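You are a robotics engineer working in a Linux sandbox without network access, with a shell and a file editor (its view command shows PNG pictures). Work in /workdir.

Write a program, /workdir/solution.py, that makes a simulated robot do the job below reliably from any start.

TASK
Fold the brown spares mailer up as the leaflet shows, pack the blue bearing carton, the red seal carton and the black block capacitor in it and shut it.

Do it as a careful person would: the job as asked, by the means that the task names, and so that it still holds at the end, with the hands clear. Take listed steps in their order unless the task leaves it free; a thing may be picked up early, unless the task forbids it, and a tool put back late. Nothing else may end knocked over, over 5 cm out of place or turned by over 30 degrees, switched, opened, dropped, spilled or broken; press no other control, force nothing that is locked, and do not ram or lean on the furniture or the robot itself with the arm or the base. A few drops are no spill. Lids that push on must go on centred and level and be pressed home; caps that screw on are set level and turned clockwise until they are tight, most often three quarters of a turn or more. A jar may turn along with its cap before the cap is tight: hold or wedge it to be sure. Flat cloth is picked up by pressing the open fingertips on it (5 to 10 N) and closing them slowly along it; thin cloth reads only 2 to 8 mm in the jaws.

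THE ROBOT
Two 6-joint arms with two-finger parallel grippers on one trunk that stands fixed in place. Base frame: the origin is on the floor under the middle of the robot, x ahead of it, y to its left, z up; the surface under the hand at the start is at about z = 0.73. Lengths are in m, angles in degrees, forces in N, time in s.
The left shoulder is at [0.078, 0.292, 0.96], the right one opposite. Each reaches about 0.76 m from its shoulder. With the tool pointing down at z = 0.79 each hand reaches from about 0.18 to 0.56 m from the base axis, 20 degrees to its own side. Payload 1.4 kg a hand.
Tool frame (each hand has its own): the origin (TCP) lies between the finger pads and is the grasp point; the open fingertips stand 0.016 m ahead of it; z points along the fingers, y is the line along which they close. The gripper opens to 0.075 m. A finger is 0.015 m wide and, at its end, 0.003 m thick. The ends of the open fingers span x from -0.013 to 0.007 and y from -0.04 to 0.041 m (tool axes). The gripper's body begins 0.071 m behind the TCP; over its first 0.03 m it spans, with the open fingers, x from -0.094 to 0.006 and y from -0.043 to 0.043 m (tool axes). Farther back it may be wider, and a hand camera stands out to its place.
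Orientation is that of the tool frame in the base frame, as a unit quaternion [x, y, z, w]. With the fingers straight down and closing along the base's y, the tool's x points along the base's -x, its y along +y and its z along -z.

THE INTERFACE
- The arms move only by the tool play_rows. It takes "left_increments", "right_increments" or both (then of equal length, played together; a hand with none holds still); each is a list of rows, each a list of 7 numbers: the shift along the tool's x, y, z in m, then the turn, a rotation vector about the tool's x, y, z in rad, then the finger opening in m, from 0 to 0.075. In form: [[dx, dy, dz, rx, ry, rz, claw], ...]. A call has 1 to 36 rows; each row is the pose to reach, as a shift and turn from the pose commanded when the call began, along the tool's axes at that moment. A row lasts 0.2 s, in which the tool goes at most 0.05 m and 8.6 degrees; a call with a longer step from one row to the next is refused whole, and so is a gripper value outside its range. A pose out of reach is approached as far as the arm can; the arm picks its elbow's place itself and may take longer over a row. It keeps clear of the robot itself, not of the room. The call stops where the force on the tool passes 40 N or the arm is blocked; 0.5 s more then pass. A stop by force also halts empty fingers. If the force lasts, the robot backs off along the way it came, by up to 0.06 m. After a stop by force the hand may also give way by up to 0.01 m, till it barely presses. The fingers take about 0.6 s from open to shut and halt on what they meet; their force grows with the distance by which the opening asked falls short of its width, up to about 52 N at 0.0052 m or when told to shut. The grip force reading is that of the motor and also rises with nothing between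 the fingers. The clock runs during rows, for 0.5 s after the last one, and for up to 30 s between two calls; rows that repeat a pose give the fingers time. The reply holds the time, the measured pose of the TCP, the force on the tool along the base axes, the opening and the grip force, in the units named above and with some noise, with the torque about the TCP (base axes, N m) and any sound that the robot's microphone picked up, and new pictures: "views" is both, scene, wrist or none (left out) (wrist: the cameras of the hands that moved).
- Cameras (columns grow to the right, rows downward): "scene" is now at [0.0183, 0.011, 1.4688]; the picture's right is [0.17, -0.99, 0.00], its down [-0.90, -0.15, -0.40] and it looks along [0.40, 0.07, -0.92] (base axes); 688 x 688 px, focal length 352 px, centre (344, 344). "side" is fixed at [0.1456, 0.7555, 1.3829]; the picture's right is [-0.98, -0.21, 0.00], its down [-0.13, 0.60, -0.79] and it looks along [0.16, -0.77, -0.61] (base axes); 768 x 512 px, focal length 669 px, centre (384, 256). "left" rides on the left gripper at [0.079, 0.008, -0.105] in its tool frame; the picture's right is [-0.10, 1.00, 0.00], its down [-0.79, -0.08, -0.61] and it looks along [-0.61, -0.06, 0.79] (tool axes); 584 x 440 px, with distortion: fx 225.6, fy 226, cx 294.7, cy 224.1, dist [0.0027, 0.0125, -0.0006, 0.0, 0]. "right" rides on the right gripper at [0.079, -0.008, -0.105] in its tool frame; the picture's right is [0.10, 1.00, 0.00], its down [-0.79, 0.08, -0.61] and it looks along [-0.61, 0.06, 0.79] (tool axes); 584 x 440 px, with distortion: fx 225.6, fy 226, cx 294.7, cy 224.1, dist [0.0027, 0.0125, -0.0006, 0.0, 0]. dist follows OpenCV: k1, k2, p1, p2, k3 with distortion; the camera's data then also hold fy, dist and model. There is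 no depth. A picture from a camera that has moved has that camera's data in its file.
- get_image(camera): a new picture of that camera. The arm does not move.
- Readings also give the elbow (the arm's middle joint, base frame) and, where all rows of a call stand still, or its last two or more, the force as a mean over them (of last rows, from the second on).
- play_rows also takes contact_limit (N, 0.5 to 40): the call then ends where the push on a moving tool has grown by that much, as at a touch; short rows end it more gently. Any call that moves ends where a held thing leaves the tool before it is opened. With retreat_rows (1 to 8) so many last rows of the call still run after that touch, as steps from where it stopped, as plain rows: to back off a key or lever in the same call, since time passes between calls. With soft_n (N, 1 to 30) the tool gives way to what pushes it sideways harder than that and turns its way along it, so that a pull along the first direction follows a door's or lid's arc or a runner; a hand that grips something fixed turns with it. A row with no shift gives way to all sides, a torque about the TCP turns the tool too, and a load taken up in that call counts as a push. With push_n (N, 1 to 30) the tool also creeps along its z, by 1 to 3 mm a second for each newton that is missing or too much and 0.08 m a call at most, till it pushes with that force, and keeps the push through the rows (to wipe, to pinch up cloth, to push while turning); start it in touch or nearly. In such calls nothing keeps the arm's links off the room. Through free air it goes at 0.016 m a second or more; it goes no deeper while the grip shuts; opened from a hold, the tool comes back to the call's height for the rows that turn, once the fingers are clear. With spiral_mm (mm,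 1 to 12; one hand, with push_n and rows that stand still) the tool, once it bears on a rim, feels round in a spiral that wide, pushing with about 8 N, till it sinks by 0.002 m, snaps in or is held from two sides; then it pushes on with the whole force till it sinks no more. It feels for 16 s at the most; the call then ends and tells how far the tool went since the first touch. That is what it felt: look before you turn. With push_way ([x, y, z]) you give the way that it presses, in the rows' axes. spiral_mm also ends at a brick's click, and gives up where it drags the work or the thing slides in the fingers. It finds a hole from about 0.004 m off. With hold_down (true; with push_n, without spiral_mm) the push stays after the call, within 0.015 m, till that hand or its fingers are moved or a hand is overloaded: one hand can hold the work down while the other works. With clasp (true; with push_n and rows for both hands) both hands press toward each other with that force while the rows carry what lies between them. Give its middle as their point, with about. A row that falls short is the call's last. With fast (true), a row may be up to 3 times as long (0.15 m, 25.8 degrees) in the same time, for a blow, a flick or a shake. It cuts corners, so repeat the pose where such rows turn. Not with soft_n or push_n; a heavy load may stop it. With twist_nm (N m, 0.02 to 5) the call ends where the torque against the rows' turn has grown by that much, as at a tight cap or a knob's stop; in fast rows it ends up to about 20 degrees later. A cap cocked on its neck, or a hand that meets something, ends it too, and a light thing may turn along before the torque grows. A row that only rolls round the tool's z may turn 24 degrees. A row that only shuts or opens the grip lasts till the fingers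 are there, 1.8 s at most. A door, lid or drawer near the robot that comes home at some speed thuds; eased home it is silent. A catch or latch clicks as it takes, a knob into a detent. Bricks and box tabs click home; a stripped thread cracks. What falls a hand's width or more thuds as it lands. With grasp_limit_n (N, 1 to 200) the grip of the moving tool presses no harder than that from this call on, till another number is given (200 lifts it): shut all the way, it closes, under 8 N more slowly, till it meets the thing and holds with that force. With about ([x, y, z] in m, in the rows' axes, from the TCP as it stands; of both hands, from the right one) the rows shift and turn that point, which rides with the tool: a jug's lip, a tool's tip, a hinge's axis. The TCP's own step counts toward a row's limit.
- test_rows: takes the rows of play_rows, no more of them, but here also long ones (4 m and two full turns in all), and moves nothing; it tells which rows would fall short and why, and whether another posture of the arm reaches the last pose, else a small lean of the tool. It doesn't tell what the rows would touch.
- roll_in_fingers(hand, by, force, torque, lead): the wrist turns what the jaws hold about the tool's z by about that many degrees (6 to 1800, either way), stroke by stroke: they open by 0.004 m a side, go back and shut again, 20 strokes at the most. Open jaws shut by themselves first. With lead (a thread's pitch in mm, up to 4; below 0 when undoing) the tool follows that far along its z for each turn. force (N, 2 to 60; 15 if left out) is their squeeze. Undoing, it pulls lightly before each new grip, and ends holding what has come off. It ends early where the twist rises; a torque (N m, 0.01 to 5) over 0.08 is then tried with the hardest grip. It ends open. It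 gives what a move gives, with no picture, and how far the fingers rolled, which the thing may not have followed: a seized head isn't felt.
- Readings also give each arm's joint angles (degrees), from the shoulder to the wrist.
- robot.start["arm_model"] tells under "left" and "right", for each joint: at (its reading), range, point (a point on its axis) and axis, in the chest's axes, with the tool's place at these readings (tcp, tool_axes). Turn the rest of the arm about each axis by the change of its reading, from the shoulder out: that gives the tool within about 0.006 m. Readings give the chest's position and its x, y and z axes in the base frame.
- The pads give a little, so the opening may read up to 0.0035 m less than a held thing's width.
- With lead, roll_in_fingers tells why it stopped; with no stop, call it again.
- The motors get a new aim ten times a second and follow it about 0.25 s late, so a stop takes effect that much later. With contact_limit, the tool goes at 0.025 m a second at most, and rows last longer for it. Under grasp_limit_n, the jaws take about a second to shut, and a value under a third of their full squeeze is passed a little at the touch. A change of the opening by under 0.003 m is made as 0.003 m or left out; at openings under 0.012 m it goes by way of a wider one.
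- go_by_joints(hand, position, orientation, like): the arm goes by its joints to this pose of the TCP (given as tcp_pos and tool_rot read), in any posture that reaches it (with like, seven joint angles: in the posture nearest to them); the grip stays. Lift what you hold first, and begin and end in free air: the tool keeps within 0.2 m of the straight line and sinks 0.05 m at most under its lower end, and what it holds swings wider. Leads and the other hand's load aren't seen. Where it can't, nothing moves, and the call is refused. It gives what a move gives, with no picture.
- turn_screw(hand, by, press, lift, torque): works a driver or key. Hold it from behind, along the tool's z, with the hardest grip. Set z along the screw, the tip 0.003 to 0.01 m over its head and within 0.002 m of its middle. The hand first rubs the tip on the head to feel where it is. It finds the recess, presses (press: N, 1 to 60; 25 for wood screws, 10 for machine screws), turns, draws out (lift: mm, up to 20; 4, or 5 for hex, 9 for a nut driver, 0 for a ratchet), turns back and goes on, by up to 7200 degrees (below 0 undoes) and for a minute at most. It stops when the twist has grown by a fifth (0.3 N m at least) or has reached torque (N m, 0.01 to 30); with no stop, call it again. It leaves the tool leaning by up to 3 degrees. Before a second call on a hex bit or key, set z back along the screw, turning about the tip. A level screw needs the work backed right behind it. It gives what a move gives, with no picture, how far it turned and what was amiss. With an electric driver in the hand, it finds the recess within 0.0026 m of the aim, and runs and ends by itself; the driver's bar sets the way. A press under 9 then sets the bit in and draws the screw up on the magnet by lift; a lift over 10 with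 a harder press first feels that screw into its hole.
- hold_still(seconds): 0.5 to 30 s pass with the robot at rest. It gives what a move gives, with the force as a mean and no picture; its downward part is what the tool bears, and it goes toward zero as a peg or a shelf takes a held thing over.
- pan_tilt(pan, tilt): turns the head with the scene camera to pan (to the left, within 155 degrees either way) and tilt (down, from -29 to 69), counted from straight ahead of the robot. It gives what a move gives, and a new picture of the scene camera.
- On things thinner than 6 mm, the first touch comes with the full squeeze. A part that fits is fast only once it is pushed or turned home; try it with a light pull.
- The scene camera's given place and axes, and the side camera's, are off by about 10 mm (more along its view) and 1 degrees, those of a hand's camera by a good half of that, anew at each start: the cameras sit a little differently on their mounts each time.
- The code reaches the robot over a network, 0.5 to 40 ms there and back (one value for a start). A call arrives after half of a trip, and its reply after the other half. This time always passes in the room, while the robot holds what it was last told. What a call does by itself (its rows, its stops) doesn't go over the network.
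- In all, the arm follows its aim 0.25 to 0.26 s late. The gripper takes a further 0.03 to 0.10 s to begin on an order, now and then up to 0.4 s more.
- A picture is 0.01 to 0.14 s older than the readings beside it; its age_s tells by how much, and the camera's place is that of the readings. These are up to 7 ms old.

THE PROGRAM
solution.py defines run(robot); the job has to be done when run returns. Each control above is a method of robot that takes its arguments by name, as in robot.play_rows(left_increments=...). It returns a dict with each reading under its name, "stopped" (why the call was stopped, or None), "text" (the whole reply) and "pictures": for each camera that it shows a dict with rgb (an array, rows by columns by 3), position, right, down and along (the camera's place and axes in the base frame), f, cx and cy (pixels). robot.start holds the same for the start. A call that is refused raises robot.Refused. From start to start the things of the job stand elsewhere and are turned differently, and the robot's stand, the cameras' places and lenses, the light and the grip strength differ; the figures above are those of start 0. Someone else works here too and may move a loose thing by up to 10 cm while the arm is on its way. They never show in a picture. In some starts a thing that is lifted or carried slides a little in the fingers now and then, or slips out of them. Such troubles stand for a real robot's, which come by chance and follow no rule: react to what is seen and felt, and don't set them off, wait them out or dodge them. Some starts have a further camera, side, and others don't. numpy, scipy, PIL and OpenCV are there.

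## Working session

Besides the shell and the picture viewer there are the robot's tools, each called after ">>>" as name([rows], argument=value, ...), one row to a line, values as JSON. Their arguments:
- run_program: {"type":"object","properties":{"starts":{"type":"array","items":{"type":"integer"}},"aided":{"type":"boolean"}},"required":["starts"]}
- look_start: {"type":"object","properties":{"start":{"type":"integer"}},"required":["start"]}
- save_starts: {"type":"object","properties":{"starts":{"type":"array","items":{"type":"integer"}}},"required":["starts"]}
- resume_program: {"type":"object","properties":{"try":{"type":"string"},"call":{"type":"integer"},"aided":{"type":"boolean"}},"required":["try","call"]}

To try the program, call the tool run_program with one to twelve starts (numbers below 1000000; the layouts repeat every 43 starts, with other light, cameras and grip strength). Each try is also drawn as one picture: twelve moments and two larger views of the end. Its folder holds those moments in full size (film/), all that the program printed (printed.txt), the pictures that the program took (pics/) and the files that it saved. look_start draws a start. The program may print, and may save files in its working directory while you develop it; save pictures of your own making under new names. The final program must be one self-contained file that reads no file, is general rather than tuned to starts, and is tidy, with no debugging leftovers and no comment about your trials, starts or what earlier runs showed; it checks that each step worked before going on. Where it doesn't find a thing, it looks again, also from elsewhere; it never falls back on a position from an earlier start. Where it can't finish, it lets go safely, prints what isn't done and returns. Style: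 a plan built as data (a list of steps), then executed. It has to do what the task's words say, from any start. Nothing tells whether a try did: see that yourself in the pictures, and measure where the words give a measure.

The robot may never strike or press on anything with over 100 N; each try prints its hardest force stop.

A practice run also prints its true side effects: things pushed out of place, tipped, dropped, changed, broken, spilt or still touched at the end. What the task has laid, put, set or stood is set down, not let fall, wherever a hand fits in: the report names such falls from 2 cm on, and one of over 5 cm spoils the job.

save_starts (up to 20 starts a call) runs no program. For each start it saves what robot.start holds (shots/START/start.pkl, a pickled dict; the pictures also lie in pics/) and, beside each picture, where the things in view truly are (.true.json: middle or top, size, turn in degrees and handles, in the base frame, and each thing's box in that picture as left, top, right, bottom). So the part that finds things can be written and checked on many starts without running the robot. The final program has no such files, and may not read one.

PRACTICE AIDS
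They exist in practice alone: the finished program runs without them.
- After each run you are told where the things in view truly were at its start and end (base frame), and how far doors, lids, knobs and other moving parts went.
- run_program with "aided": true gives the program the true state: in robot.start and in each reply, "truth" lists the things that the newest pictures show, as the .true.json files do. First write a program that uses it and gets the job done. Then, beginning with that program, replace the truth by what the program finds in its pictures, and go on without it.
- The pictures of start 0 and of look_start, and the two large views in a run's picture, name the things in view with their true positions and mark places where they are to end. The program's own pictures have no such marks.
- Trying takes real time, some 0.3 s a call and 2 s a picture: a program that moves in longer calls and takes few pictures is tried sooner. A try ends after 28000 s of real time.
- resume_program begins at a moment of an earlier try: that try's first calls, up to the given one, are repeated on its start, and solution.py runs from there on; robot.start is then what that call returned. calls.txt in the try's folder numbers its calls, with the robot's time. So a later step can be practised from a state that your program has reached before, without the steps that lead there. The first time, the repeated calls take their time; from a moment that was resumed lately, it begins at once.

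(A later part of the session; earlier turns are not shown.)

```bash
cd /workdir && ls runs/043_start29 runs/059_start29 runs/059_start29/film | head -50; cat runs/043_start29/printed.txt; cat runs/042_start29/printed.txt; cat runs/041_start29/printed.txt; cat runs/059_start29/printed.txt; cat runs/054_start29/printed.txt; cat tools/sim.py
```

```text
runs/043_start29:
calls.txt
film
film.png
log.pkl
pics
printed.txt
solution.py

runs/059_start29:
calls.txt
film
film.png
log.pkl
pics
printed.txt
solution.py

runs/059_start29/film:
00_421s.png
01_421s.png
02_427s.png
03_431s.png
04_437s.png
05_443s.png
06_453s.png
07_461s.png
08_464s.png
09_467s.png
10_474s.png
11_485s.png
122 behind f=86 b=62 efl=-8 efr=-5 | 0.384 -0.001 0.732 -92.0 0 | l[-49 -55  31][1 0 4] r[125  89  33][ 1 -1  0] 
124 ear f=86 b=81 efl=-8 efr=-5 ebr=55 | 0.384 -0.001 0.732 -91.0 0 | l[-50 -55  31][0 0 4] r[109  36  47][2 1 1] 
126 ear f=86 b=30 efl=-8 efr=-5 ebr=172 | 0.383 0.0 0.732 -91.0 0 | l[-49 -54  31][1 1 4] r[62 80 29][ 2 -2  2] 
128 ear rest f=86 b=48 efl=-8 efr=-5 ebr=88 | 0.383 0.0 0.732 -91.0 0 | l[-49 -54  31][-1 -1  6] r[190 -21  90][0 2 0] 
131 ear f=86 b=49 efl=-8 efr=172 ebr=88 | 0.383 0.0 0.731 -91.0 0 | l[-50 -54  30][-1 -1  8] r[ 59 -47  41][1 3 2] 
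134 ear rest f=86 b=49 efl=-8 efr=88 ebr=88 | 0.383 0.0 0.731 -91.0 0 | l[-50 -55  30][-1 -1  7] r[103 -20 123][ 0  1 -1] 
138 both f=87 b=49 efl=-8 efr=88 ebr=88 | 0.383 0.001 0.731 -91.0 0 | l[-50 -54  31][1 2 5] r[ 59 -54  35][ 3 -5  2] 
143 swapped f=88 b=50 efl=-8 efr=88 ebr=88 | 0.385 0.003 0.732 -91.0 0 | l[-265 -119  200][-1  0  0] r[ 61 -55  34][ 0 -1 17] 
145 behind f=88 b=49 efl=-8 efr=88 ebr=88 | 0.385 0.003 0.731 -91.0 0 | l[-125   97   24][-2  0  2] r[ 61 -56  34][ 1 -1 15] 
147 ear f=88 b=49 efl=-8 ebl=58 efr=88 ebr=88 | 0.385 0.003 0.732 -91.0 0 | l[-107   48   49][-1  2 -1] r[ 61 -56  34][ 0  0 17] 
149 ear f=88 b=34 efl=-8 ebl=166 efr=88 ebr=88 | 0.385 0.003 0.731 -91.0 0 | l[-59  80  28][ 0 -2  0] r[ 61 -55  34][ 0 -1 16] 
151 ear rest f=88 b=48 efl=-8 ebl=166 efr=88 ebr=88 | 0.385 0.003 0.731 -91.0 0 | l[-188  -20   88][-1  1  0] r[ 61 -56  34][ 2 -1 17] 
154 ear f=88 b=49 efl=172 ebl=84 efr=88 ebr=88 | 0.386 0.002 0.731 -92.0 0 | l[-60 -43  40][-2  3  1] r[ 61 -55  34][ 2 -2 17] 
157 ear rest f=88 b=49 efl=88 ebl=84 efr=88 ebr=88 | 0.386 0.002 0.731 -92.0 0 | l[-105  -17  122][1 1 0] r[ 61 -55  34][ 2 -1 16] 
160 at ear f=88 b=47 efl=88 ebl=84 efr=88 ebr=88 | 0.386 0.002 0.731 -92.0 0 | l[-94  52  44][1 2 0] r[ 61 -55  34][ 1  0 16] 
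162 ear held f=88 b=47 efl=88 ebl=83 efr=88 ebr=88 | 0.386 0.002 0.731 -92.0 0 | l[-93  52  43][0 2 2] r[ 61 -55  34][ 2  0 15] 
164 erect f=88 b=91 efl=88 ebl=93 efr=88 ebr=88 | 0.385 0.002 0.731 -92.0 0 | l[-89  23  28][0 4 0] r[ 60 -54  34][ 2 -1 16] 
167 at f=88 b=68 efl=88 ebl=84 efr=88 ebr=88 | 0.385 0.002 0.731 -92.0 0 | l[-93  13  26][ 0 -1  0] r[ 60 -54  34][ 0 -1 15] 
170 light f=88 b=67 efl=90 ebl=91 efr=88 ebr=88 | 0.385 0.002 0.731 -92.0 0 | l[-91  14  26][-1 -1  3] r[ 60 -54  34][ 1  0 14] 
172 drag f=88 b=80 efl=92 ebl=93 efr=88 ebr=88 | 0.385 0.002 0.731 -92.0 0 | l[-91   9  16][-1 -1  4] r[ 60 -54  34][ 0 -1 16] 
174 drag f=88 b=90 efl=90 ebl=90 efr=88 ebr=88 | 0.385 0.002 0.731 -92.0 0 | l[-92   4   7][-1 -1  2] r[ 60 -54  34][ 1 -1 14] 
177 hard f=88 b=90 efl=90 ebl=91 efr=88 ebr=88 | 0.385 0.002 0.731 -92.0 0 | l[-91   4   7][-2 -3  8] r[ 60 -54  34][ 1 -1 14] 
181 front free f=88 b=90 efl=91 ebl=91 efr=88 ebr=88 | 0.385 0.002 0.731 -92.0 0 | l[-91   5   7][-1  0  6] r[ 273 -107  200][0 1 0] 
183 lifted f=88 b=90 efl=91 ebl=91 ol=5 efr=88 ebr=88 | 0.38 0.006 0.757 -93.0 10 | l[-91   6  16][0 1 0] r[264   3  16][ 0 -1  0] 
186 down f=88 b=90 efl=91 ebl=91 efr=88 or=15 ebr=88 tr=8 ir=7 | 0.381 0.004 0.732 -94.0 0 | l[-91   4   6][-2 -5 14] r[196   6  23][ 1  1 -1] 
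188 raised f=88 b=90 efl=91 ebl=91 efr=89 or=88 ebr=89 tr=5 ir=4 | 0.381 0.004 0.731 -94.0 0 | l[-90   4   6][-2 -5 14] r[129   1  82][0 0 0] 
190 over f=88 b=90 efl=91 ebl=91 efr=90 or=90 ebr=90 tr=99 ir=47 | 0.381 0.004 0.731 -94.0 0 | l[-90   4   6][-1 -4 12] r[86  0 17][-1 -1  4] 
0.0086
192 pinched f=89 b=90 efl=91 ebl=91 efr=90 or=90 ebr=90 tr=69 ir=111 | 0.382 0.002 0.731 -94.0 0 | l[-92   4   6][-2 -2 12] r[85 -2 17][ 1 -2  3] 
195 ears free f=84 b=89 efl=88 ebl=84 efr=90 or=90 ebr=90 tr=70 ir=111 | 0.381 0.003 0.731 -93.0 0 | l[-263 -127  199][-1 -1 -1] r[86 -3 17][ 1 -2  6] 
197 lifted f=84 b=89 efl=88 ebl=84 efr=90 or=90 ebr=90 tr=69 ir=111 | 0.38 -0.001 0.757 -94.0 10 | l[-266  -10   13][ 0 -1  0] r[87 -2 28][ 0  0 -1] 
200 down f=83 b=89 efl=88 ebl=84 ol=12 tl=8 il=8 efr=90 or=90 ebr=90 tr=70 ir=110 | 0.38 0.0 0.732 -94.0 0 | l[-196   -6   21][-1  0  0] r[85 -4 16][ 4 -3 10] 
202 raised f=83 b=89 efl=89 ebl=89 ol=89 tl=6 il=4 efr=90 or=90 ebr=90 tr=70 ir=110 | 0.381 0.0 0.731 -94.0 0 | l[-128    1   81][0 1 0] r[85 -5 16][ 3 -3 11] 
204 over f=83 b=89 efl=90 ebl=90 ol=90 tl=90 il=53 efr=90 or=90 ebr=90 tr=70 ir=110 | 0.381 0.0 0.731 -94.0 0 | l[-87   0  17][0 1 2] r[85 -5 16][ 3 -4 10] 
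0.0083
206 pinched f=83 b=89 efl=90 ebl=90 ol=90 tl=69 il=112 efr=90 or=90 ebr=90 tr=70 ir=110 | 0.381 0.0 0.731 -94.0 0 | l[-91  -2  15][-1  2  4] r[85 -5 16][ 3 -2 11] 
209 free f=30 b=89 efl=85 ebl=84 ol=50 tl=46 il=60 efr=75 or=52 ebr=86 tr=46 ir=61 | 0.263 -0.001 0.778 -91.0 65 | l[-270    2  198][ 1  0 -1] r[268  10 200][0 0 0] 
131 ear f=86 b=52 efl=-8 efr=172 ebr=69 | 0.383 0.0 0.731 -91.0 0 | l[-50 -54  30][-1 -1  8] r[ 59 -47  42][1 3 3] 
134 ear rest f=86 b=52 efl=-8 efr=88 ebr=69 | 0.383 0.0 0.731 -91.0 0 | l[-50 -54  31][0 0 7] r[102 -18 124][ 0 -1 -1] 
138 both f=87 b=53 efl=-8 efr=88 ebr=69 | 0.384 0.002 0.731 -91.0 0 | l[-49 -55  31][0 2 4] r[ 59 -53  35][-2 -3  0] 
143 swapped f=88 b=53 efl=-8 efr=88 ebr=69 | 0.387 0.002 0.731 -91.0 0 | l[-265 -121  199][ 0 -1  0] r[ 58 -56  33][ 2 -1 17] 
145 behind f=88 b=53 efl=-8 efr=88 ebr=69 | 0.387 0.002 0.731 -91.0 0 | l[-124   94   17][-1  1  1] r[ 59 -56  33][ 1 -2 15] 
147 ear f=88 b=53 efl=-8 ebl=62 efr=88 ebr=69 | 0.387 0.002 0.731 -91.0 0 | l[-107   45   46][-1  1 -1] r[ 59 -56  33][ 1 -1 16] 
149 ear f=88 b=48 efl=-8 ebl=140 efr=88 ebr=69 | 0.387 0.002 0.731 -91.0 0 | l[-64  61  42][-2 -2  1] r[ 59 -56  33][ 2 -1 15] 
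151 ear rest f=88 b=51 efl=-8 ebl=140 efr=88 ebr=69 | 0.387 0.002 0.731 -91.0 0 | l[-190  -19   89][ 0  0 -1] r[ 59 -56  33][ 3 -1 19] 
154 ear f=88 b=51 efl=172 ebl=70 efr=88 ebr=69 | 0.388 0.001 0.731 -92.0 0 | l[-60 -42  41][-3  1  0] r[ 58 -55  33][ 3 -1 17] 
157 ear rest f=88 b=51 efl=88 ebl=70 efr=88 ebr=69 | 0.388 0.001 0.731 -92.0 0 | l[-106  -17  120][0 0 0] r[ 58 -55  33][ 2 -1 15] 
159 lifted f=78 b=52 efl=88 ebl=70 efr=88 ebr=69 or=11 | 0.391 -0.003 0.753 -93.0 12 | l[-264  -11   13][ 0 -1  1] r[ 64 -57  48][0 0 0] 
162 down f=82 b=52 efl=88 ebl=70 ol=12 tl=7 efr=88 ebr=69 il=6 | 0.388 -0.006 0.732 -93.0 0 | l[-200   -7   21][-1  1 -1] r[ 58 -60  32][10 -3 26] 
172 (68, 102, 45) f=82 b=52 efl=108 ebl=94 ol=92 tl=16 efr=88 ebr=69 il=13 | 0.388 -0.006 0.732 -93.0 0 | l[-72  -4 100][-2 -1  1] r[ 58 -60  32][ 7 -3 26] 
174 outer rest f=88 b=52 efl=88 ebl=94 ol=43 tl=3 efr=88 ebr=69 | 0.389 -0.006 0.732 -93.0 0 | l[-228   -5  110][1 0 1] r[ 61 -55  33][-1 -1 17] 
177 at ear f=88 b=60 efl=88 ebl=46 ol=30 tl=3 efr=88 ebr=69 | 0.389 -0.007 0.731 -94.0 0 | l[-102   45   54][-2  1 16] r[ 61 -54  33][ 0 -2 18] 
179 ear held f=88 b=52 efl=88 ebl=54 ol=32 tl=3 efr=88 ebr=69 | 0.389 -0.007 0.731 -94.0 0 | l[-94  46  42][-1 -1  0] r[ 61 -54  33][-1  0 15] 
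181 erect f=88 b=51 efl=89 ebl=54 ol=32 tl=3 efr=88 ebr=69 | 0.389 -0.007 0.731 -94.0 0 | l[-89  20  27][1 3 2] r[ 61 -54  33][ 0 -2 17] 
184 at f=88 b=51 efl=81 ebl=54 ol=31 tl=3 efr=88 ebr=69 | 0.389 -0.007 0.731 -94.0 0 | l[-94  12  26][0 0 1] r[ 61 -54  33][ 0 -1 15] 
187 both ears f=88 b=51 efl=89 ebl=54 ol=32 tl=3 efr=88 ebr=69 | 0.389 -0.007 0.732 -94.0 0 | l[-91  14  26][-1  0 -1] r[ 61 -54  33][ 1 -1 16] 
191 front free f=88 b=51 efl=90 ebl=54 ol=32 tl=3 efr=88 ebr=69 | 0.39 -0.007 0.732 -93.0 0 | l[-90  15  26][ 0 -1  2] r[ 266 -108  200][0 1 0] 
193 lifted f=82 b=51 efl=91 ebl=54 ol=32 tl=3 efr=88 ebr=69 | 0.391 -0.005 0.754 -93.0 12 | l[-94  15  37][0 1 1] r[262  -7  16][ 0 -1  0] 
196 down f=90 b=52 efl=92 ebl=54 ol=32 tl=3 efr=88 ebr=69 or=14 tr=8 ir=7 | 0.386 -0.006 0.734 -93.0 2 | l[-90  14  23][0 0 8] r[194   0  24][1 0 0] 
198 raised f=91 b=52 efl=90 ebl=54 ol=32 tl=3 efr=89 ebr=88 or=88 tr=5 ir=4 | 0.384 -0.007 0.732 -94.0 0 | l[-91  14  23][1 1 7] r[128   6  81][ 0  0 -1] 
201 light f=90 b=52 efl=90 ebl=54 ol=32 tl=3 efr=89 ebr=88 or=88 tr=5 ir=4 | 0.384 -0.007 0.732 -94.0 0 | l[-90  13  24][0 2 6] r[128   5  81][1 0 0] 
203 drag f=93 b=52 efl=92 ebl=54 ol=32 tl=3 efr=89 ebr=88 or=88 tr=4 ir=4 | 0.384 -0.007 0.731 -94.0 0 | l[-89  16  21][-1 -3 15] r[128   5  81][1 0 1] 
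205 drag f=93 b=52 efl=93 ebl=54 ol=32 tl=3 efr=89 ebr=88 or=88 tr=4 ir=4 | 0.384 -0.007 0.731 -94.0 0 | l[-91  15  17][ -4 -10  29] r[128   5  81][0 0 0] 
208 hard f=93 b=52 efl=93 ebl=54 ol=32 tl=3 efr=89 ebr=88 or=88 tr=4 ir=4 | 0.384 -0.007 0.731 -94.0 0 | l[-91  14  15][ -4 -10  32] r[128   5  81][0 1 0] 
STOP stopped in row 5 (right hand): the force on the tool passed its limit at 53 N (the readings are from after the stop); the commanded pose is now the measured one []
210 over f=92 b=52 efl=92 ebl=54 ol=32 tl=3 efr=90 ebr=96 or=90 tr=66 ir=25 | 0.386 -0.007 0.731 -95.0 0 | l[-91  18  22][-2 -3 11] r[110   1  71][ 3 -2 10] 
0.0
212 pinched f=93 b=52 efl=92 ebl=54 ol=32 tl=3 efr=88 ebr=71 or=61 tr=79 ir=19 | 0.386 -0.007 0.731 -95.0 0 | l[-90  18  22][-1 -2  9] r[107   1  69][ 1 -1  5] 
154 both f=88 b=53 efl=-8 efr=81 or=36 ebr=69 | 0.38 0.006 0.732 -93.0 0 | l[-51 -54  31][0 2 9] r[ 59 -54  34][ 5 -4  2] 
159 swapped f=88 b=54 efl=-8 efr=80 or=31 ebr=69 | 0.382 0.007 0.731 -93.0 0 | l[-256 -125  200][ 0  0 -1] r[ 61 -55  32][-1 -1  8] 
161 behind f=88 b=54 efl=-8 efr=80 or=31 ebr=69 | 0.382 0.007 0.731 -93.0 0 | l[-124   91   16][-1 -1  1] r[ 61 -55  32][-1  0  7] 
163 ear f=88 b=54 efl=-8 ebl=62 efr=80 or=31 ebr=69 | 0.382 0.007 0.731 -93.0 0 | l[-108   44   46][-2  2 -1] r[ 61 -55  32][1 0 8] 
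165 ear f=88 b=48 efl=-8 ebl=142 efr=80 or=31 ebr=69 | 0.382 0.007 0.731 -93.0 0 | l[-64  62  42][-2 -2  1] r[ 61 -55  32][ 1 -1  8] 
167 ear rest f=88 b=51 efl=-8 ebl=142 efr=80 or=31 ebr=69 | 0.382 0.007 0.731 -93.0 0 | l[-189  -19   90][ 0  2 -1] r[ 61 -55  32][ 1 -1  9] 
170 ear f=88 b=51 efl=160 ebl=71 efr=80 or=30 ebr=69 | 0.383 0.005 0.731 -94.0 0 | l[-64 -39  41][0 2 0] r[ 60 -55  32][-1 -1  9] 
173 ear rest f=88 b=51 efl=81 ebl=71 efr=80 or=30 ebr=69 | 0.383 0.005 0.731 -94.0 0 | l[-115  -22  119][0 0 0] r[ 60 -55  32][-1  0  9] 
175 lifted f=76 b=52 efl=81 ebl=71 efr=73 or=30 ebr=69 | 0.386 0.002 0.754 -95.0 13 | l[-263  -13   13][ 0 -1  1] r[ 65 -57  49][-1 -1  1] 
178 down f=83 b=52 efl=81 ebl=71 ol=12 tl=7 il=6 efr=73 or=30 ebr=69 | 0.382 -0.004 0.731 -95.0 0 | l[-202   -8   22][-1  2 -2] r[ 59 -59  31][ 8 -2 24] 
188 (68, 102, 45) f=83 b=52 efl=106 ebl=93 ol=92 tl=18 il=13 efr=73 or=30 ebr=69 | 0.382 -0.004 0.731 -95.0 0 | l[-71  -3 100][-3  0  0] r[ 59 -59  31][ 6 -2 21] 
190 outer rest f=88 b=53 efl=84 ebl=93 ol=43 tl=5 efr=72 or=16 ebr=69 | 0.383 -0.004 0.733 -95.0 1 | l[-230   -4  111][ 1 -1  1] r[ 62 -55  31][-1 -2 15] 
193 at ear f=88 b=52 efl=84 ebl=72 ol=42 tl=5 efr=72 or=16 ebr=69 | 0.383 -0.005 0.732 -96.0 1 | l[-88  44  44][ 0 -1  1] r[ 62 -54  31][-1 -1 14] 
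195 ear held f=88 b=52 efl=84 ebl=93 ol=42 tl=5 efr=72 or=16 ebr=69 | 0.384 -0.005 0.732 -96.0 1 | l[-89  43  44][-1 -1  0] r[ 62 -55  31][-1 -1 15] 
197 erect f=89 b=91 efl=81 ebl=81 ol=15 tl=5 efr=72 or=6 ebr=68 | 0.383 -0.005 0.732 -95.0 1 | l[-95  21  25][-1  3  3] r[ 61 -55  31][-1 -4 15] 
200 at f=89 b=71 efl=81 ebl=71 ol=31 tl=5 efr=73 or=15 ebr=68 | 0.382 -0.005 0.731 -95.0 0 | l[-94  14  24][-1  0  0] r[ 61 -54  31][-1 -2 12] 
203 light f=88 b=70 efl=90 ebl=90 ol=31 tl=5 efr=73 or=16 ebr=68 | 0.383 -0.005 0.732 -95.0 0 | l[-90  13  25][0 1 1] r[ 61 -55  31][ 0 -1 15] 
205 drag f=89 b=72 efl=95 ebl=95 ol=31 tl=5 efr=73 or=15 ebr=68 | 0.384 -0.005 0.731 -96.0 0 | l[-89  11  22][-3 -9 16] r[ 61 -54  31][ 0  0 12] 
207 drag f=89 b=90 efl=90 ebl=90 ol=31 tl=5 efr=73 or=7 ebr=67 | 0.384 -0.006 0.731 -96.0 0 | l[-93   5   7][ 0 -2  4] r[ 60 -54  31][ 0  0 14] 
210 hard f=89 b=91 efl=91 ebl=91 ol=31 tl=5 efr=73 or=6 ebr=67 | 0.384 -0.006 0.732 -96.0 0 | l[-91   3   6][-1  1 12] r[ 60 -54  31][ 0 -1 15] 
214 front free f=89 b=91 efl=91 ebl=91 ol=31 tl=5 efr=73 or=6 ebr=67 | 0.384 -0.006 0.731 -96.0 0 | l[-91   3   6][ 0  0 11] r[273 -87 201][ 0 -1 -1] 
216 under f=89 b=91 efl=91 ebl=91 ol=31 tl=5 efr=73 or=6 ebr=67 | 0.384 -0.006 0.731 -96.0 0 | l[-91   3   6][ 0 -1  9] r[193  -5  27][ 1  1 -1] 
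220 (155, 82) f=89 b=91 efl=91 ebl=91 ol=31 tl=5 efr=73 or=6 ebr=67 | 0.384 -0.006 0.731 -96.0 0 | l[-91   3   6][-1 -1  9] r[163  -2  74][-1  0  1] 
224 (88, 94) f=89 b=91 efl=91 ebl=91 ol=31 tl=5 efr=73 or=6 ebr=67 | 0.384 -0.006 0.731 -96.0 0 | l[-91   3   6][ 0  0 10] r[124   1  82][0 1 0] 
228 (58, 50) f=89 b=91 efl=92 ebl=93 ol=31 tl=5 efr=73 or=6 ebr=67 | 0.391 -0.002 0.731 -93.0 0 | l[-88   2   6][-2  0  8] r[97 -5 50][1 0 1] 
232 (52, 14) f=89 b=91 efl=92 ebl=93 ol=31 tl=5 efr=73 or=6 ebr=67 | 0.391 -0.002 0.731 -93.0 0 | l[-88   2   6][-2  0  9] r[91 -5 15][ 1 -1  1] 
0.0023
234 pinched f=89 b=91 efl=92 ebl=92 ol=31 tl=5 efr=88 or=17 ebr=88 | 0.392 -0.003 0.732 -92.0 0 | l[-89   2   6][-1  1  8] r[87 -7 14][-1 -1  0] 
237 tuck rest lid=3 tuck=81 | 0.382 0.013 0.732 -95.0 1 | l[-152   45  196][ 1 -2  0] r[71 50 91][ 0 -2  4] 
239 squared tuck=81 | 0.381 0.003 0.733 -91.0 1 | l[-159   56  196][ 0 -2  0] r[71 52 91][-1 -2  4] 
241 behind wing tuck=81 | 0.381 0.003 0.733 -91.0 1 | l[-124   98  123][-1  1 -1] r[72 52 91][-1  0  4] 
243 90 tuck=81 wl=88 | 0.379 0.001 0.733 -90.0 1 | l[-85  40 118][-1  1  0] r[71 52 91][0 0 5] 
245 150 lid=3 tuck=81 wl=157 | 0.383 0.002 0.733 -91.0 2 | l[-55  52 113][-1 -2  0] r[71 51 91][0 0 4] 
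0.0056
247 squeezed lid=4 tuck=81 wl=172 wr=3 | 0.384 -0.001 0.732 -89.0 0 | l[-56  47 111][-1  1  4] r[70 49 91][ 1 -2  4] 
  >> right hand out of reach, approached as far as the arm can row 1 (row 1: the arm can't take that pose from this posture; short by 0.0 m and 4.0 degrees)
STOP None [('right hand out of reach, approached as far as the arm can', "row 1 (row 1: the arm can't take that pose from this posture; short by 0.0 m and 4.0 degrees)")]
251 behind wing lid=4 tuck=81 wl=172 | 0.384 -0.001 0.731 -89.0 0 | l[-56  46 110][ 0 -1  4] r[129  89 112][ 1  0 -1] 
253 90 lid=4 tuck=81 wl=172 wr=89 | 0.382 0.0 0.732 -90.0 0 | l[-56  46 111][-1  1  4] r[ 86  32 110][ 1  0 -1] 
255 150 lid=5 tuck=81 wl=172 wr=162 | 0.385 -0.001 0.732 -88.0 0 | l[-55  46 111][1 1 3] r[ 59  44 106][ 1 -2  0] 
0.0063
257 squeezed lid=4 tuck=81 wl=172 wr=172 | 0.386 0.0 0.731 -89.0 0 | l[-56  45 111][-2  1  3] r[ 57  43 104][3 0 3] 
259 lid forward lid=41 tuck=81 wl=172 wr=172 | 0.382 0.002 0.731 -90.0 0 | l[-56  18  95][-3  0  5] r[57 20 93][1 1 5] 
262 wings free lid=17 tuck=81 wl=103 wr=100 | 0.387 0.002 0.731 -91.0 0 | l[-265 -122  198][0 1 0] r[ 276 -112  192][0 0 1] 
  >> left hand out of reach, approached as far as the arm can row 19 (row 19: joint 4 at its end (1 is at the shoulder); short by 0.016 m and 1.0 degrees)
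STOP None [('left hand out of reach, approached as far as the arm can', 'row 19 (row 19: joint 4 at its end (1 is at the shoulder); short by 0.016 m and 1.0 degrees)')]
  >> left hand out of reach, approached as far as the arm can row 19 (row 19: joint 4 at its end (1 is at the shoulder); short by 0.016 m and 1.0 degrees)
264 over ridge lid=17 tuck=81 wl=103 wr=100 | 0.387 0.002 0.731 -91.0 0 | l[-32  24 184][-1 -1  0] r[ 276 -112  191][0 1 0] 
266 lid 35 lid=30 tuck=98 wl=103 wr=99 | 0.386 0.001 0.731 -91.0 0 | l[-18 -10 122][0 2 2] r[ 275 -111  191][0 0 0] 
268 lid 45 lid=40 tuck=109 wl=103 wr=99 | 0.384 0.001 0.731 -91.0 0 | l[-17 -13 107][1 1 3] r[ 275 -109  191][1 0 0] 
270 lid 50 lid=49 tuck=115 wl=103 wr=99 | 0.385 0.0 0.731 -91.0 0 | l[-18 -16  99][0 0 3] r[ 274 -110  191][ 0 -1  0] 
272 lid 58 lid=57 tuck=115 wl=103 wr=99 | 0.385 0.0 0.731 -91.0 0 | l[-18 -20  89][1 0 2] r[ 274 -110  191][ 0 -1  1] 
274 lid 66 lid=64 tuck=115 wl=103 wr=99 | 0.385 0.0 0.731 -91.0 0 | l[-18 -22  80][1 1 3] r[ 274 -110  191][0 0 0] 
276 front finger clear lid=66 tuck=106 wl=103 wr=99 | 0.378 -0.001 0.731 -91.0 0 | l[-17 -36  84][-2 -1  4] r[ 273 -104  191][ 0 -1  0] 
278 down lid=86 tuck=93 wl=103 wr=99 | 0.373 -0.001 0.731 -90.0 0 | l[-18 -42  67][1 1 3] r[ 271 -103  191][0 0 0] 
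280 pressed lid=91 tuck=88 wl=103 wr=99 | 0.369 0.0 0.731 -89.0 0 | l[-19 -42  63][0 1 6] r[ 271 -104  191][0 0 0] 
282 off lid=91 tuck=88 wl=103 wr=99 | 0.369 0.0 0.731 -89.0 0 | l[-270  -97  201][0 1 0] r[ 271 -104  191][0 0 0] 
284 later lid=91 tuck=88 wl=103 wr=99 | 0.369 0.0 0.731 -89.0 0 | l[-271  -97  201][0 0 0] r[ 271 -104  191][ 0  0 -1] 
228 clamped lid=3 | 0.384 0.013 0.731 -95.0 0 | l[-246 -134  198][-1  0  1] r[71 50 91][0 0 4] 
  >> heard click
  >> heard click
230 behind tuck lid=3 | 0.384 0.013 0.732 -95.0 0 | l[-39 100 205][0 2 0] r[71 49 91][-1  0  4] 
232 90 wr=4 lid=4 tuck=64 | 0.378 0.011 0.731 -92.0 0 | l[-38  50 179][-1  3  8] r[71 49 91][ 1 -1  4] 
234 150 lid=3 tuck=157 | 0.382 0.013 0.733 -95.0 1 | l[-41  51 136][ 0 -3  4] r[71 51 91][0 2 3] 
0.0076
236 squeezed lid=4 tuck=172 | 0.386 0.012 0.731 -94.0 0 | l[-37  44 133][-3  2  6] r[71 47 91][1 0 1] 
239 tuck rest tuck=104 | 0.386 0.012 0.731 -95.0 0 | l[-144   27  179][ 1 -2 -1] r[70 48 91][1 1 1] 
  >> left hand out of reach, approached as far as the arm can row 3 (row 3: joint 6 at its end (1 is at the shoulder); short by 0.02 m and 1.0 degrees)
STOP None [('left hand out of reach, approached as far as the arm can', 'row 3 (row 3: joint 6 at its end (1 is at the shoulder); short by 0.02 m and 1.0 degrees)')]
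stopped
  >> left hand out of reach, approached as far as the arm can row 3 (row 3: joint 6 at its end (1 is at the shoulder); short by 0.02 m and 1.0 degrees)
241 abort tuck=104 | 0.386 0.012 0.732 -95.0 0 | l[-150   78  132][ 2 -1  1] r[70 48 91][0 0 4] 
"""local stand-in for the robot and the mailer, from measured figures"""
exec(open('/workdir/tools/search.py').read())
Q0=np.array([0,0,13.76,-13.76,90,0])
PARTS={'f':('front wall','base',(0,-51.6,0),(-1,0,0),180),'b':('back wall','base',(0,51.6,0),(1,0,0),180),'lid':('lid','b',(0,114.5,0),(1,0,0),164),'tuck':('tuck flap','lid',(0,214,0),(1,0,0),155)}
for k,sx,n in(('l',-1,'left'),('r',1,'right')):
    a=(0,-sx,0)
    PARTS.update({'ef'+k:(n+' front ear','f',(sx*90,0,0),a,57),'eb'+k:(n+' back ear','b',(sx*90,0,0),a,57),'w'+k:(n+' lid wing','lid',(sx*82.2,0,0),a,91),
     'o'+k:(n+' outer wall','base',(sx*93.3,0,0),a,103),'t'+k:(n+' wall top','o'+k,(sx*156.3,0,0),a,98),'i'+k:(n+' inner wall','t'+k,(sx*163.1,0,0),a,96)})
def vec(v): return ' '.join(f'{x:.6g}' for x in np.ravel(v))
class Sim:
    class Refused(Exception): pass
    guard=True
    def __init__(s,B,A={},seed=0,err=0,items=(),rest=None,mu=.8,kc=1.43):
        rng=s.rng=np.random.default_rng(seed); meshes=[]
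        def geom(n,v,**kw):
            meshes.append(f'<mesh name="{n}" vertex="{vec(v/1e3)}"/>'); return f'<geom name="{n}" type="mesh" mesh="{n}" '+' '.join(f'{k}="{x}"' for k,x in kw.items())+'/>'
        arms=''
        for h,sg in SIGN.items():
            H=h[0].upper(); c=dict(contype=2 if sg>0 else 4,conaffinity=1+(4 if sg>0 else 2),mass=.01,friction='.5 .005 .0001')
            J=lambda i,ax:f'<joint name="{H}{i}" axis="{vec(ax)}" stiffness="{KJ[i]}" damping="{KJ[i]*.09}" armature="{KJ[i]*.003}" frictionloss="{(.5,.5,.5,.04,.04,.03)[i]}"/><inertial pos="0 0 0" mass=".2" diaginertia="1e-4 1e-4 1e-4"/>'
            fing=''.join(f'<body gravcomp="1"><joint name="{H}f{p}" type="slide" axis="0 {t} 0" armature="2" damping="150"/>'+''.join(geom(f'{H}.f{p}{i}',v*[1,t,1],**{**c,'friction':f'{mu} .004 .0001','condim':4}) for i,v in enumerate(FING))+'</body>' for p,t in(('p',1),('m',-1)))
            arms+=f'<body pos=".06 {.3*sg} .96" gravcomp="1">{J(0,(0,0,-sg))}<body pos=".02 0 0" gravcomp="1">{J(1,(0,1,0))}<body pos="0 0 .264" gravcomp="1">{J(2,(0,1,0))}{geom(H+".fore",ARM["fore"],**c)}<body pos="0 0 .2523" gravcomp="1">{J(3,(0,1,0))}'+''.join(geom(H+'.'+k,v+[0,0,73.9],**c) for k,v in L4.items())+f'<body pos="0 0 .0739" gravcomp="1">{J(4,(-sg,0,0))}<body gravcomp="1">{J(5,(0,0,-sg))}<body name="{H}" pos=".0442 0 .1663" gravcomp="1">'+''.join(geom(H+'.'+k,v,**c) for k,v in HAND.items())+fing+'</body>'*7
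        M=mailer(np.eye(4)); M['base']=(M['base'][0]*[91.8/93.3,1,1],0)
        for k in 'lr': M['i'+k]=(np.clip(M['i'+k][0],-221.5,221.5),0)
        card=dict(density=150,friction='.28 .005 .0001',contype=1,conaffinity=1)
        def tree(k):
            o=geom('M.'+k,M[k][0],**card)
            for n,(_,par,p,ax,w) in PARTS.items():
                if par==k: o+=f'<body name="{n}"><joint name="{n}" pos="{vec(np.array(p)/1e3)}" axis="{vec(ax)}" stiffness="{kc*w/1e3}" damping="{kc*w/1e3*.03}" armature="2e-5" range="-60 182"/>{tree(n)}</body>'
            return o
        its=''.join(f'<body name="{n}" pos="{p[0]} {p[1]} {.73+z[2]/2}" euler="0 0 {a}"><freejoint/><geom name="I.{n}" type="box" size="{vec(np.array(z)/2)}" mass=".04" friction=".5 .005 .0001"/></body>' for n,p,a,z in items)
        ex=''.join(f'<exclude body1="o{k}" body2="i{k}"/>' for k in 'lr')
        body=f'<body name="base"><freejoint name="box"/>{tree("base")}</body>'+its+arms+geom('beam',BEAM[0],contype=0,conaffinity=7)
        s.m=m=mujoco.MjModel.from_xml_string(f'<mujoco><option timestep=".002" integrator="implicitfast" cone="elliptic" impratio="50"><flag multiccd="enable"/></option><default><geom solref=".005 1" solimp=".95 .99 .001"/></default><asset>{"".join(meshes)}</asset><worldbody><geom name="table" type="plane" size="2 2 1" pos="0 0 .73" friction=".45 .005 .0001" conaffinity="7"/>{body}</worldbody><contact>{ex}</contact><equality>'+''.join(f'<joint joint1="{H}fp" joint2="{H}fm"/>' for H in 'LR')+'</equality></mujoco>')
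        s.d=d=mujoco.MjData(m); ad=lambda n:m.joint(n).qposadr[0]
        d.qpos[:7]=[*(B[:3,3]+[0,0,.0015]),*np.roll(Rot.from_matrix(B[:3,:3]).as_quat(),1)]
        s.ci=np.array([ad(k) for k in PARTS]); d.qpos[s.ci]=m.qpos_spring[s.ci]=np.radians([A.get(k,0) for k in PARTS])
        s.ji={h:np.array([ad(f'{h[0].upper()}{i}') for i in range(6)]) for h in SIGN}; s.fi={h:[m.joint(h[0].upper()+'f'+p) for p in 'pm'] for h in SIGN}
        s.E={h:pose(Rot.from_rotvec(np.radians(rng.normal(0,2*err,3))).as_matrix(),rng.normal(0,.002*err,3)*[1,1,.7]) for h in SIGN}
        s.cmd={h:tip_pose(DOWN,[.28,.25*g,.95]) for h,g in SIGN.items()}; s.claw={h:.075 for h in SIGN}; s.aim=dict(s.claw); s.lim={h:52 for h in SIGN}; s.items=items
        for h in SIGN:
            s.set(h,s.cmd[h]); d.qpos[s.ji[h]]=m.qpos_spring[s.ji[h]]
            for j in s.fi[h]: d.qpos[j.qposadr[0]]=.0375
        s.gn=[m.geom(i).name for i in range(m.ngeom)]; s.touch={}; s.hi=np.degrees(d.qpos[s.ci]); s.film=[]; s.F={h:np.zeros(3) for h in SIGN}; s.peak=0; s.latch={}; s.near={}
        mujoco.mj_forward(m,d); s.start=s.reply()
    def set(s,h,T):
        q=ik(h,T@s.E[h])[0]; s.m.qpos_spring[s.ji[h]]=np.radians(np.clip(q,LO,HI)-Q0)
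    def tool(s,h): b=s.d.body(h[0].upper()); return pose(b.xmat.reshape(3,3),b.xpos)
    def op(s,h): return sum(s.d.qpos[j.qposadr[0]] for j in s.fi[h])
    def ang(s): return dict(zip(PARTS,np.degrees(s.d.qpos[s.ci])))
    def box(s): b=s.d.body('base'); return pose(b.xmat.reshape(3,3),b.xpos)@pose(p=(0,0,-.0015))
    def tick(s):
        m,d=s.m,s.d
        for _ in range(5):
            for h in SIGN:
                s.aim[h]+=np.clip(s.claw[h]-s.aim[h],-.0005,.0005); f=np.clip(1e4*((s.aim[h] or -.003)-s.op(h)),-s.lim[h],40)
                if s.op(h)<=0: f=max(f,-2e4*s.op(h))
                for j in s.fi[h]: d.qfrc_applied[j.dofadr[0]]=f
            mujoco.mj_step(m,d,2)
        q=d.qpos[s.ci]; p=m.qpos_spring[s.ci]; y=np.radians(14.5); s.hi=np.maximum(s.hi,np.degrees(q))
        m.qpos_spring[s.ci]=np.where(q<p-y*1.5,p-.62*(p-y*1.5-q)*.2,np.maximum(p,np.minimum(.62*(q-y),.52*q)))
        f6=np.zeros(6); F={h:np.zeros(3) for h in SIGN}; acc={}
        for i,c in enumerate(d.contact[:d.ncon]):
            a,b=s.gn[c.geom1],s.gn[c.geom2]
            if a[:2] not in('L.','R.') and b[:2] not in('L.','R.'): continue
            mujoco.mj_contactForce(m,d,i,f6); f=c.frame.reshape(3,3).T@f6[:3]; k=tuple(sorted((a,b),key=lambda n:n[:2] not in('L.','R.'))); acc[k]=acc.get(k,0)+f6[0]
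            for h in SIGN: H=h[0].upper()+'.'; F[h]+=f*((b[:2]==H)-(a[:2]==H))
        for k,f in acc.items(): s.touch[k]=max(s.touch.get(k,0),f)
        for h in SIGN: s.F[h]=.7*s.F[h]+.3*F[h]; s.peak=max(s.peak,np.linalg.norm(s.F[h]))
    def reply(s,stopped=None,**ex):
        r=dict(t=round(s.d.time,1),stopped=stopped,pictures={},**ex); B=s.box()
        for h in SIGN:
            T=s.tool(h)@inv(s.E[h]); r.update({h+'_tcp_pos':list(T[:3,3]),h+'_tool_rot':list(Rot.from_matrix(T[:3,:3]).as_quat()),h+'_opening':round(max(s.op(h),0),4),h+'_force':list((s.F[h]+s.rng.normal(0,.6,3)).round(1)),h+'_finger_force':round(-s.d.qfrc_applied[s.fi[h][0].dofadr[0]],1)})
        yaw=lambda R:round(np.degrees(np.arctan2(R[1,0],R[0,0])))
        r['truth']=[dict(name='m',centre=list((B[:3,3]+[0,0,.001]).round(3)),yaw=yaw(B),tilt=round(np.degrees(np.arccos(min(B[2,2],1)))))]+[dict(name='m '+PARTS[k][0],now=round(a,1)) for k,a in s.ang().items()]+[dict(name=n,centre=list(s.d.body(n).xpos.round(3)),yaw=yaw(s.d.body(n).xmat.reshape(3,3)),size=z) for n,_,_,z in s.items]
        return r
    def wait(s,t):
        for _ in range(int(t/.02)): s.tick()
    def hold_still(s,seconds): s.wait(seconds); return s.reply()
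    def get_image(s,camera): return s.reply()
    def pan_tilt(s,pan,tilt): return s.reply()
    def play_rows(s,left_increments=None,right_increments=None,grasp_limit_n=None,views=None):
        R={h:r for h,r in(('left',left_increments),('right',right_increments)) if r}; C={h:s.cmd[h] for h in R}; prev={h:np.zeros(6) for h in R}
        for h in R:
            if grasp_limit_n: s.lim[h]=min(52,grasp_limit_n)
        P=lambda h,v:C[h]@pose(Rot.from_rotvec(v[3:]).as_matrix(),v[:3])
        for i in range(len(next(iter(R.values())))):
            row={h:np.array(R[h][i][:6]) for h in R}; shut=False
            for h in R:
                if margin(h,P(h,row[h]))<-1: s.wait(.5); return s.reply(**{h+' hand out of reach':f'row {i+1} {ik(h,P(h,row[h]))}'})
                shut|=abs(s.claw[h]-R[h][i][6])>.002 and np.allclose(row[h],prev[h],atol=1e-6); s.claw[h]=R[h][i][6]
            for k in range(1,11):
                for h in R: s.cmd[h]=P(h,prev[h]+(row[h]-prev[h])*k/10); s.set(h,s.cmd[h])
                s.tick()
                if max(np.linalg.norm(s.F[h]) for h in R)>40 and k==10:
                    for h in R: s.cmd[h]=s.tool(h)@inv(s.E[h]); s.set(h,s.cmd[h])
                    s.wait(.5); return s.reply('force')
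            if shut: s.wait(.8)
            if s.guard:
                for k,x in gaps(world(*[(s.cmd[h],s.op(h)) for h in SIGN]),.008).items():
                    if k[1]=='beam' or (k[1][:2]=='R.' and x<.002): s.near[k]=min(s.near.get(k,9),x)
            prev=row
        s.wait(.5); return s.reply()
    def parts(s):
        out={}; m,d=s.m,s.d
        for i,n in enumerate(s.gn):
            if n in('table','beam') or n.endswith('fore'): continue
            k=m.geom_dataid[i]; v=m.mesh_vert[m.mesh_vertadr[k]:m.mesh_vertadr[k]+m.mesh_vertnum[k]] if k>=0 else boxv(*[(-z,z) for z in m.geom_size[i]])
            out[n]=(v*1e3,pose(d.geom_xmat[i].reshape(3,3).copy(),d.geom_xpos[i].copy()))
        return out
    def snap(s): s.film.append((s.parts(),s.box()))
    def sheet(s,eye=(.35,-.5,.4),cols=4,size=(400,330),f=750,at=(0,.02,.07),last=12):
        save([draw(p,(B0@[*eye,1])[:3],(B0@[*at,1])[:3],size,f) for p,B in s.film[-last:] for B0 in[pose(rz(-90),[*B[:2,3],.73])]],cols)
    def hits(s,lim=.5):
        o=' '.join(f'{a}|{b[2:] if b[:2]=="M." else b}:{f:.0f}' for (a,b),f in sorted(s.touch.items()) if f>lim); o+=''.join(f' NEAR {a}|{b}:{x*1e3:.0f}' for (a,b),x in s.near.items()); s.near={}; s.touch={}; return o
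```

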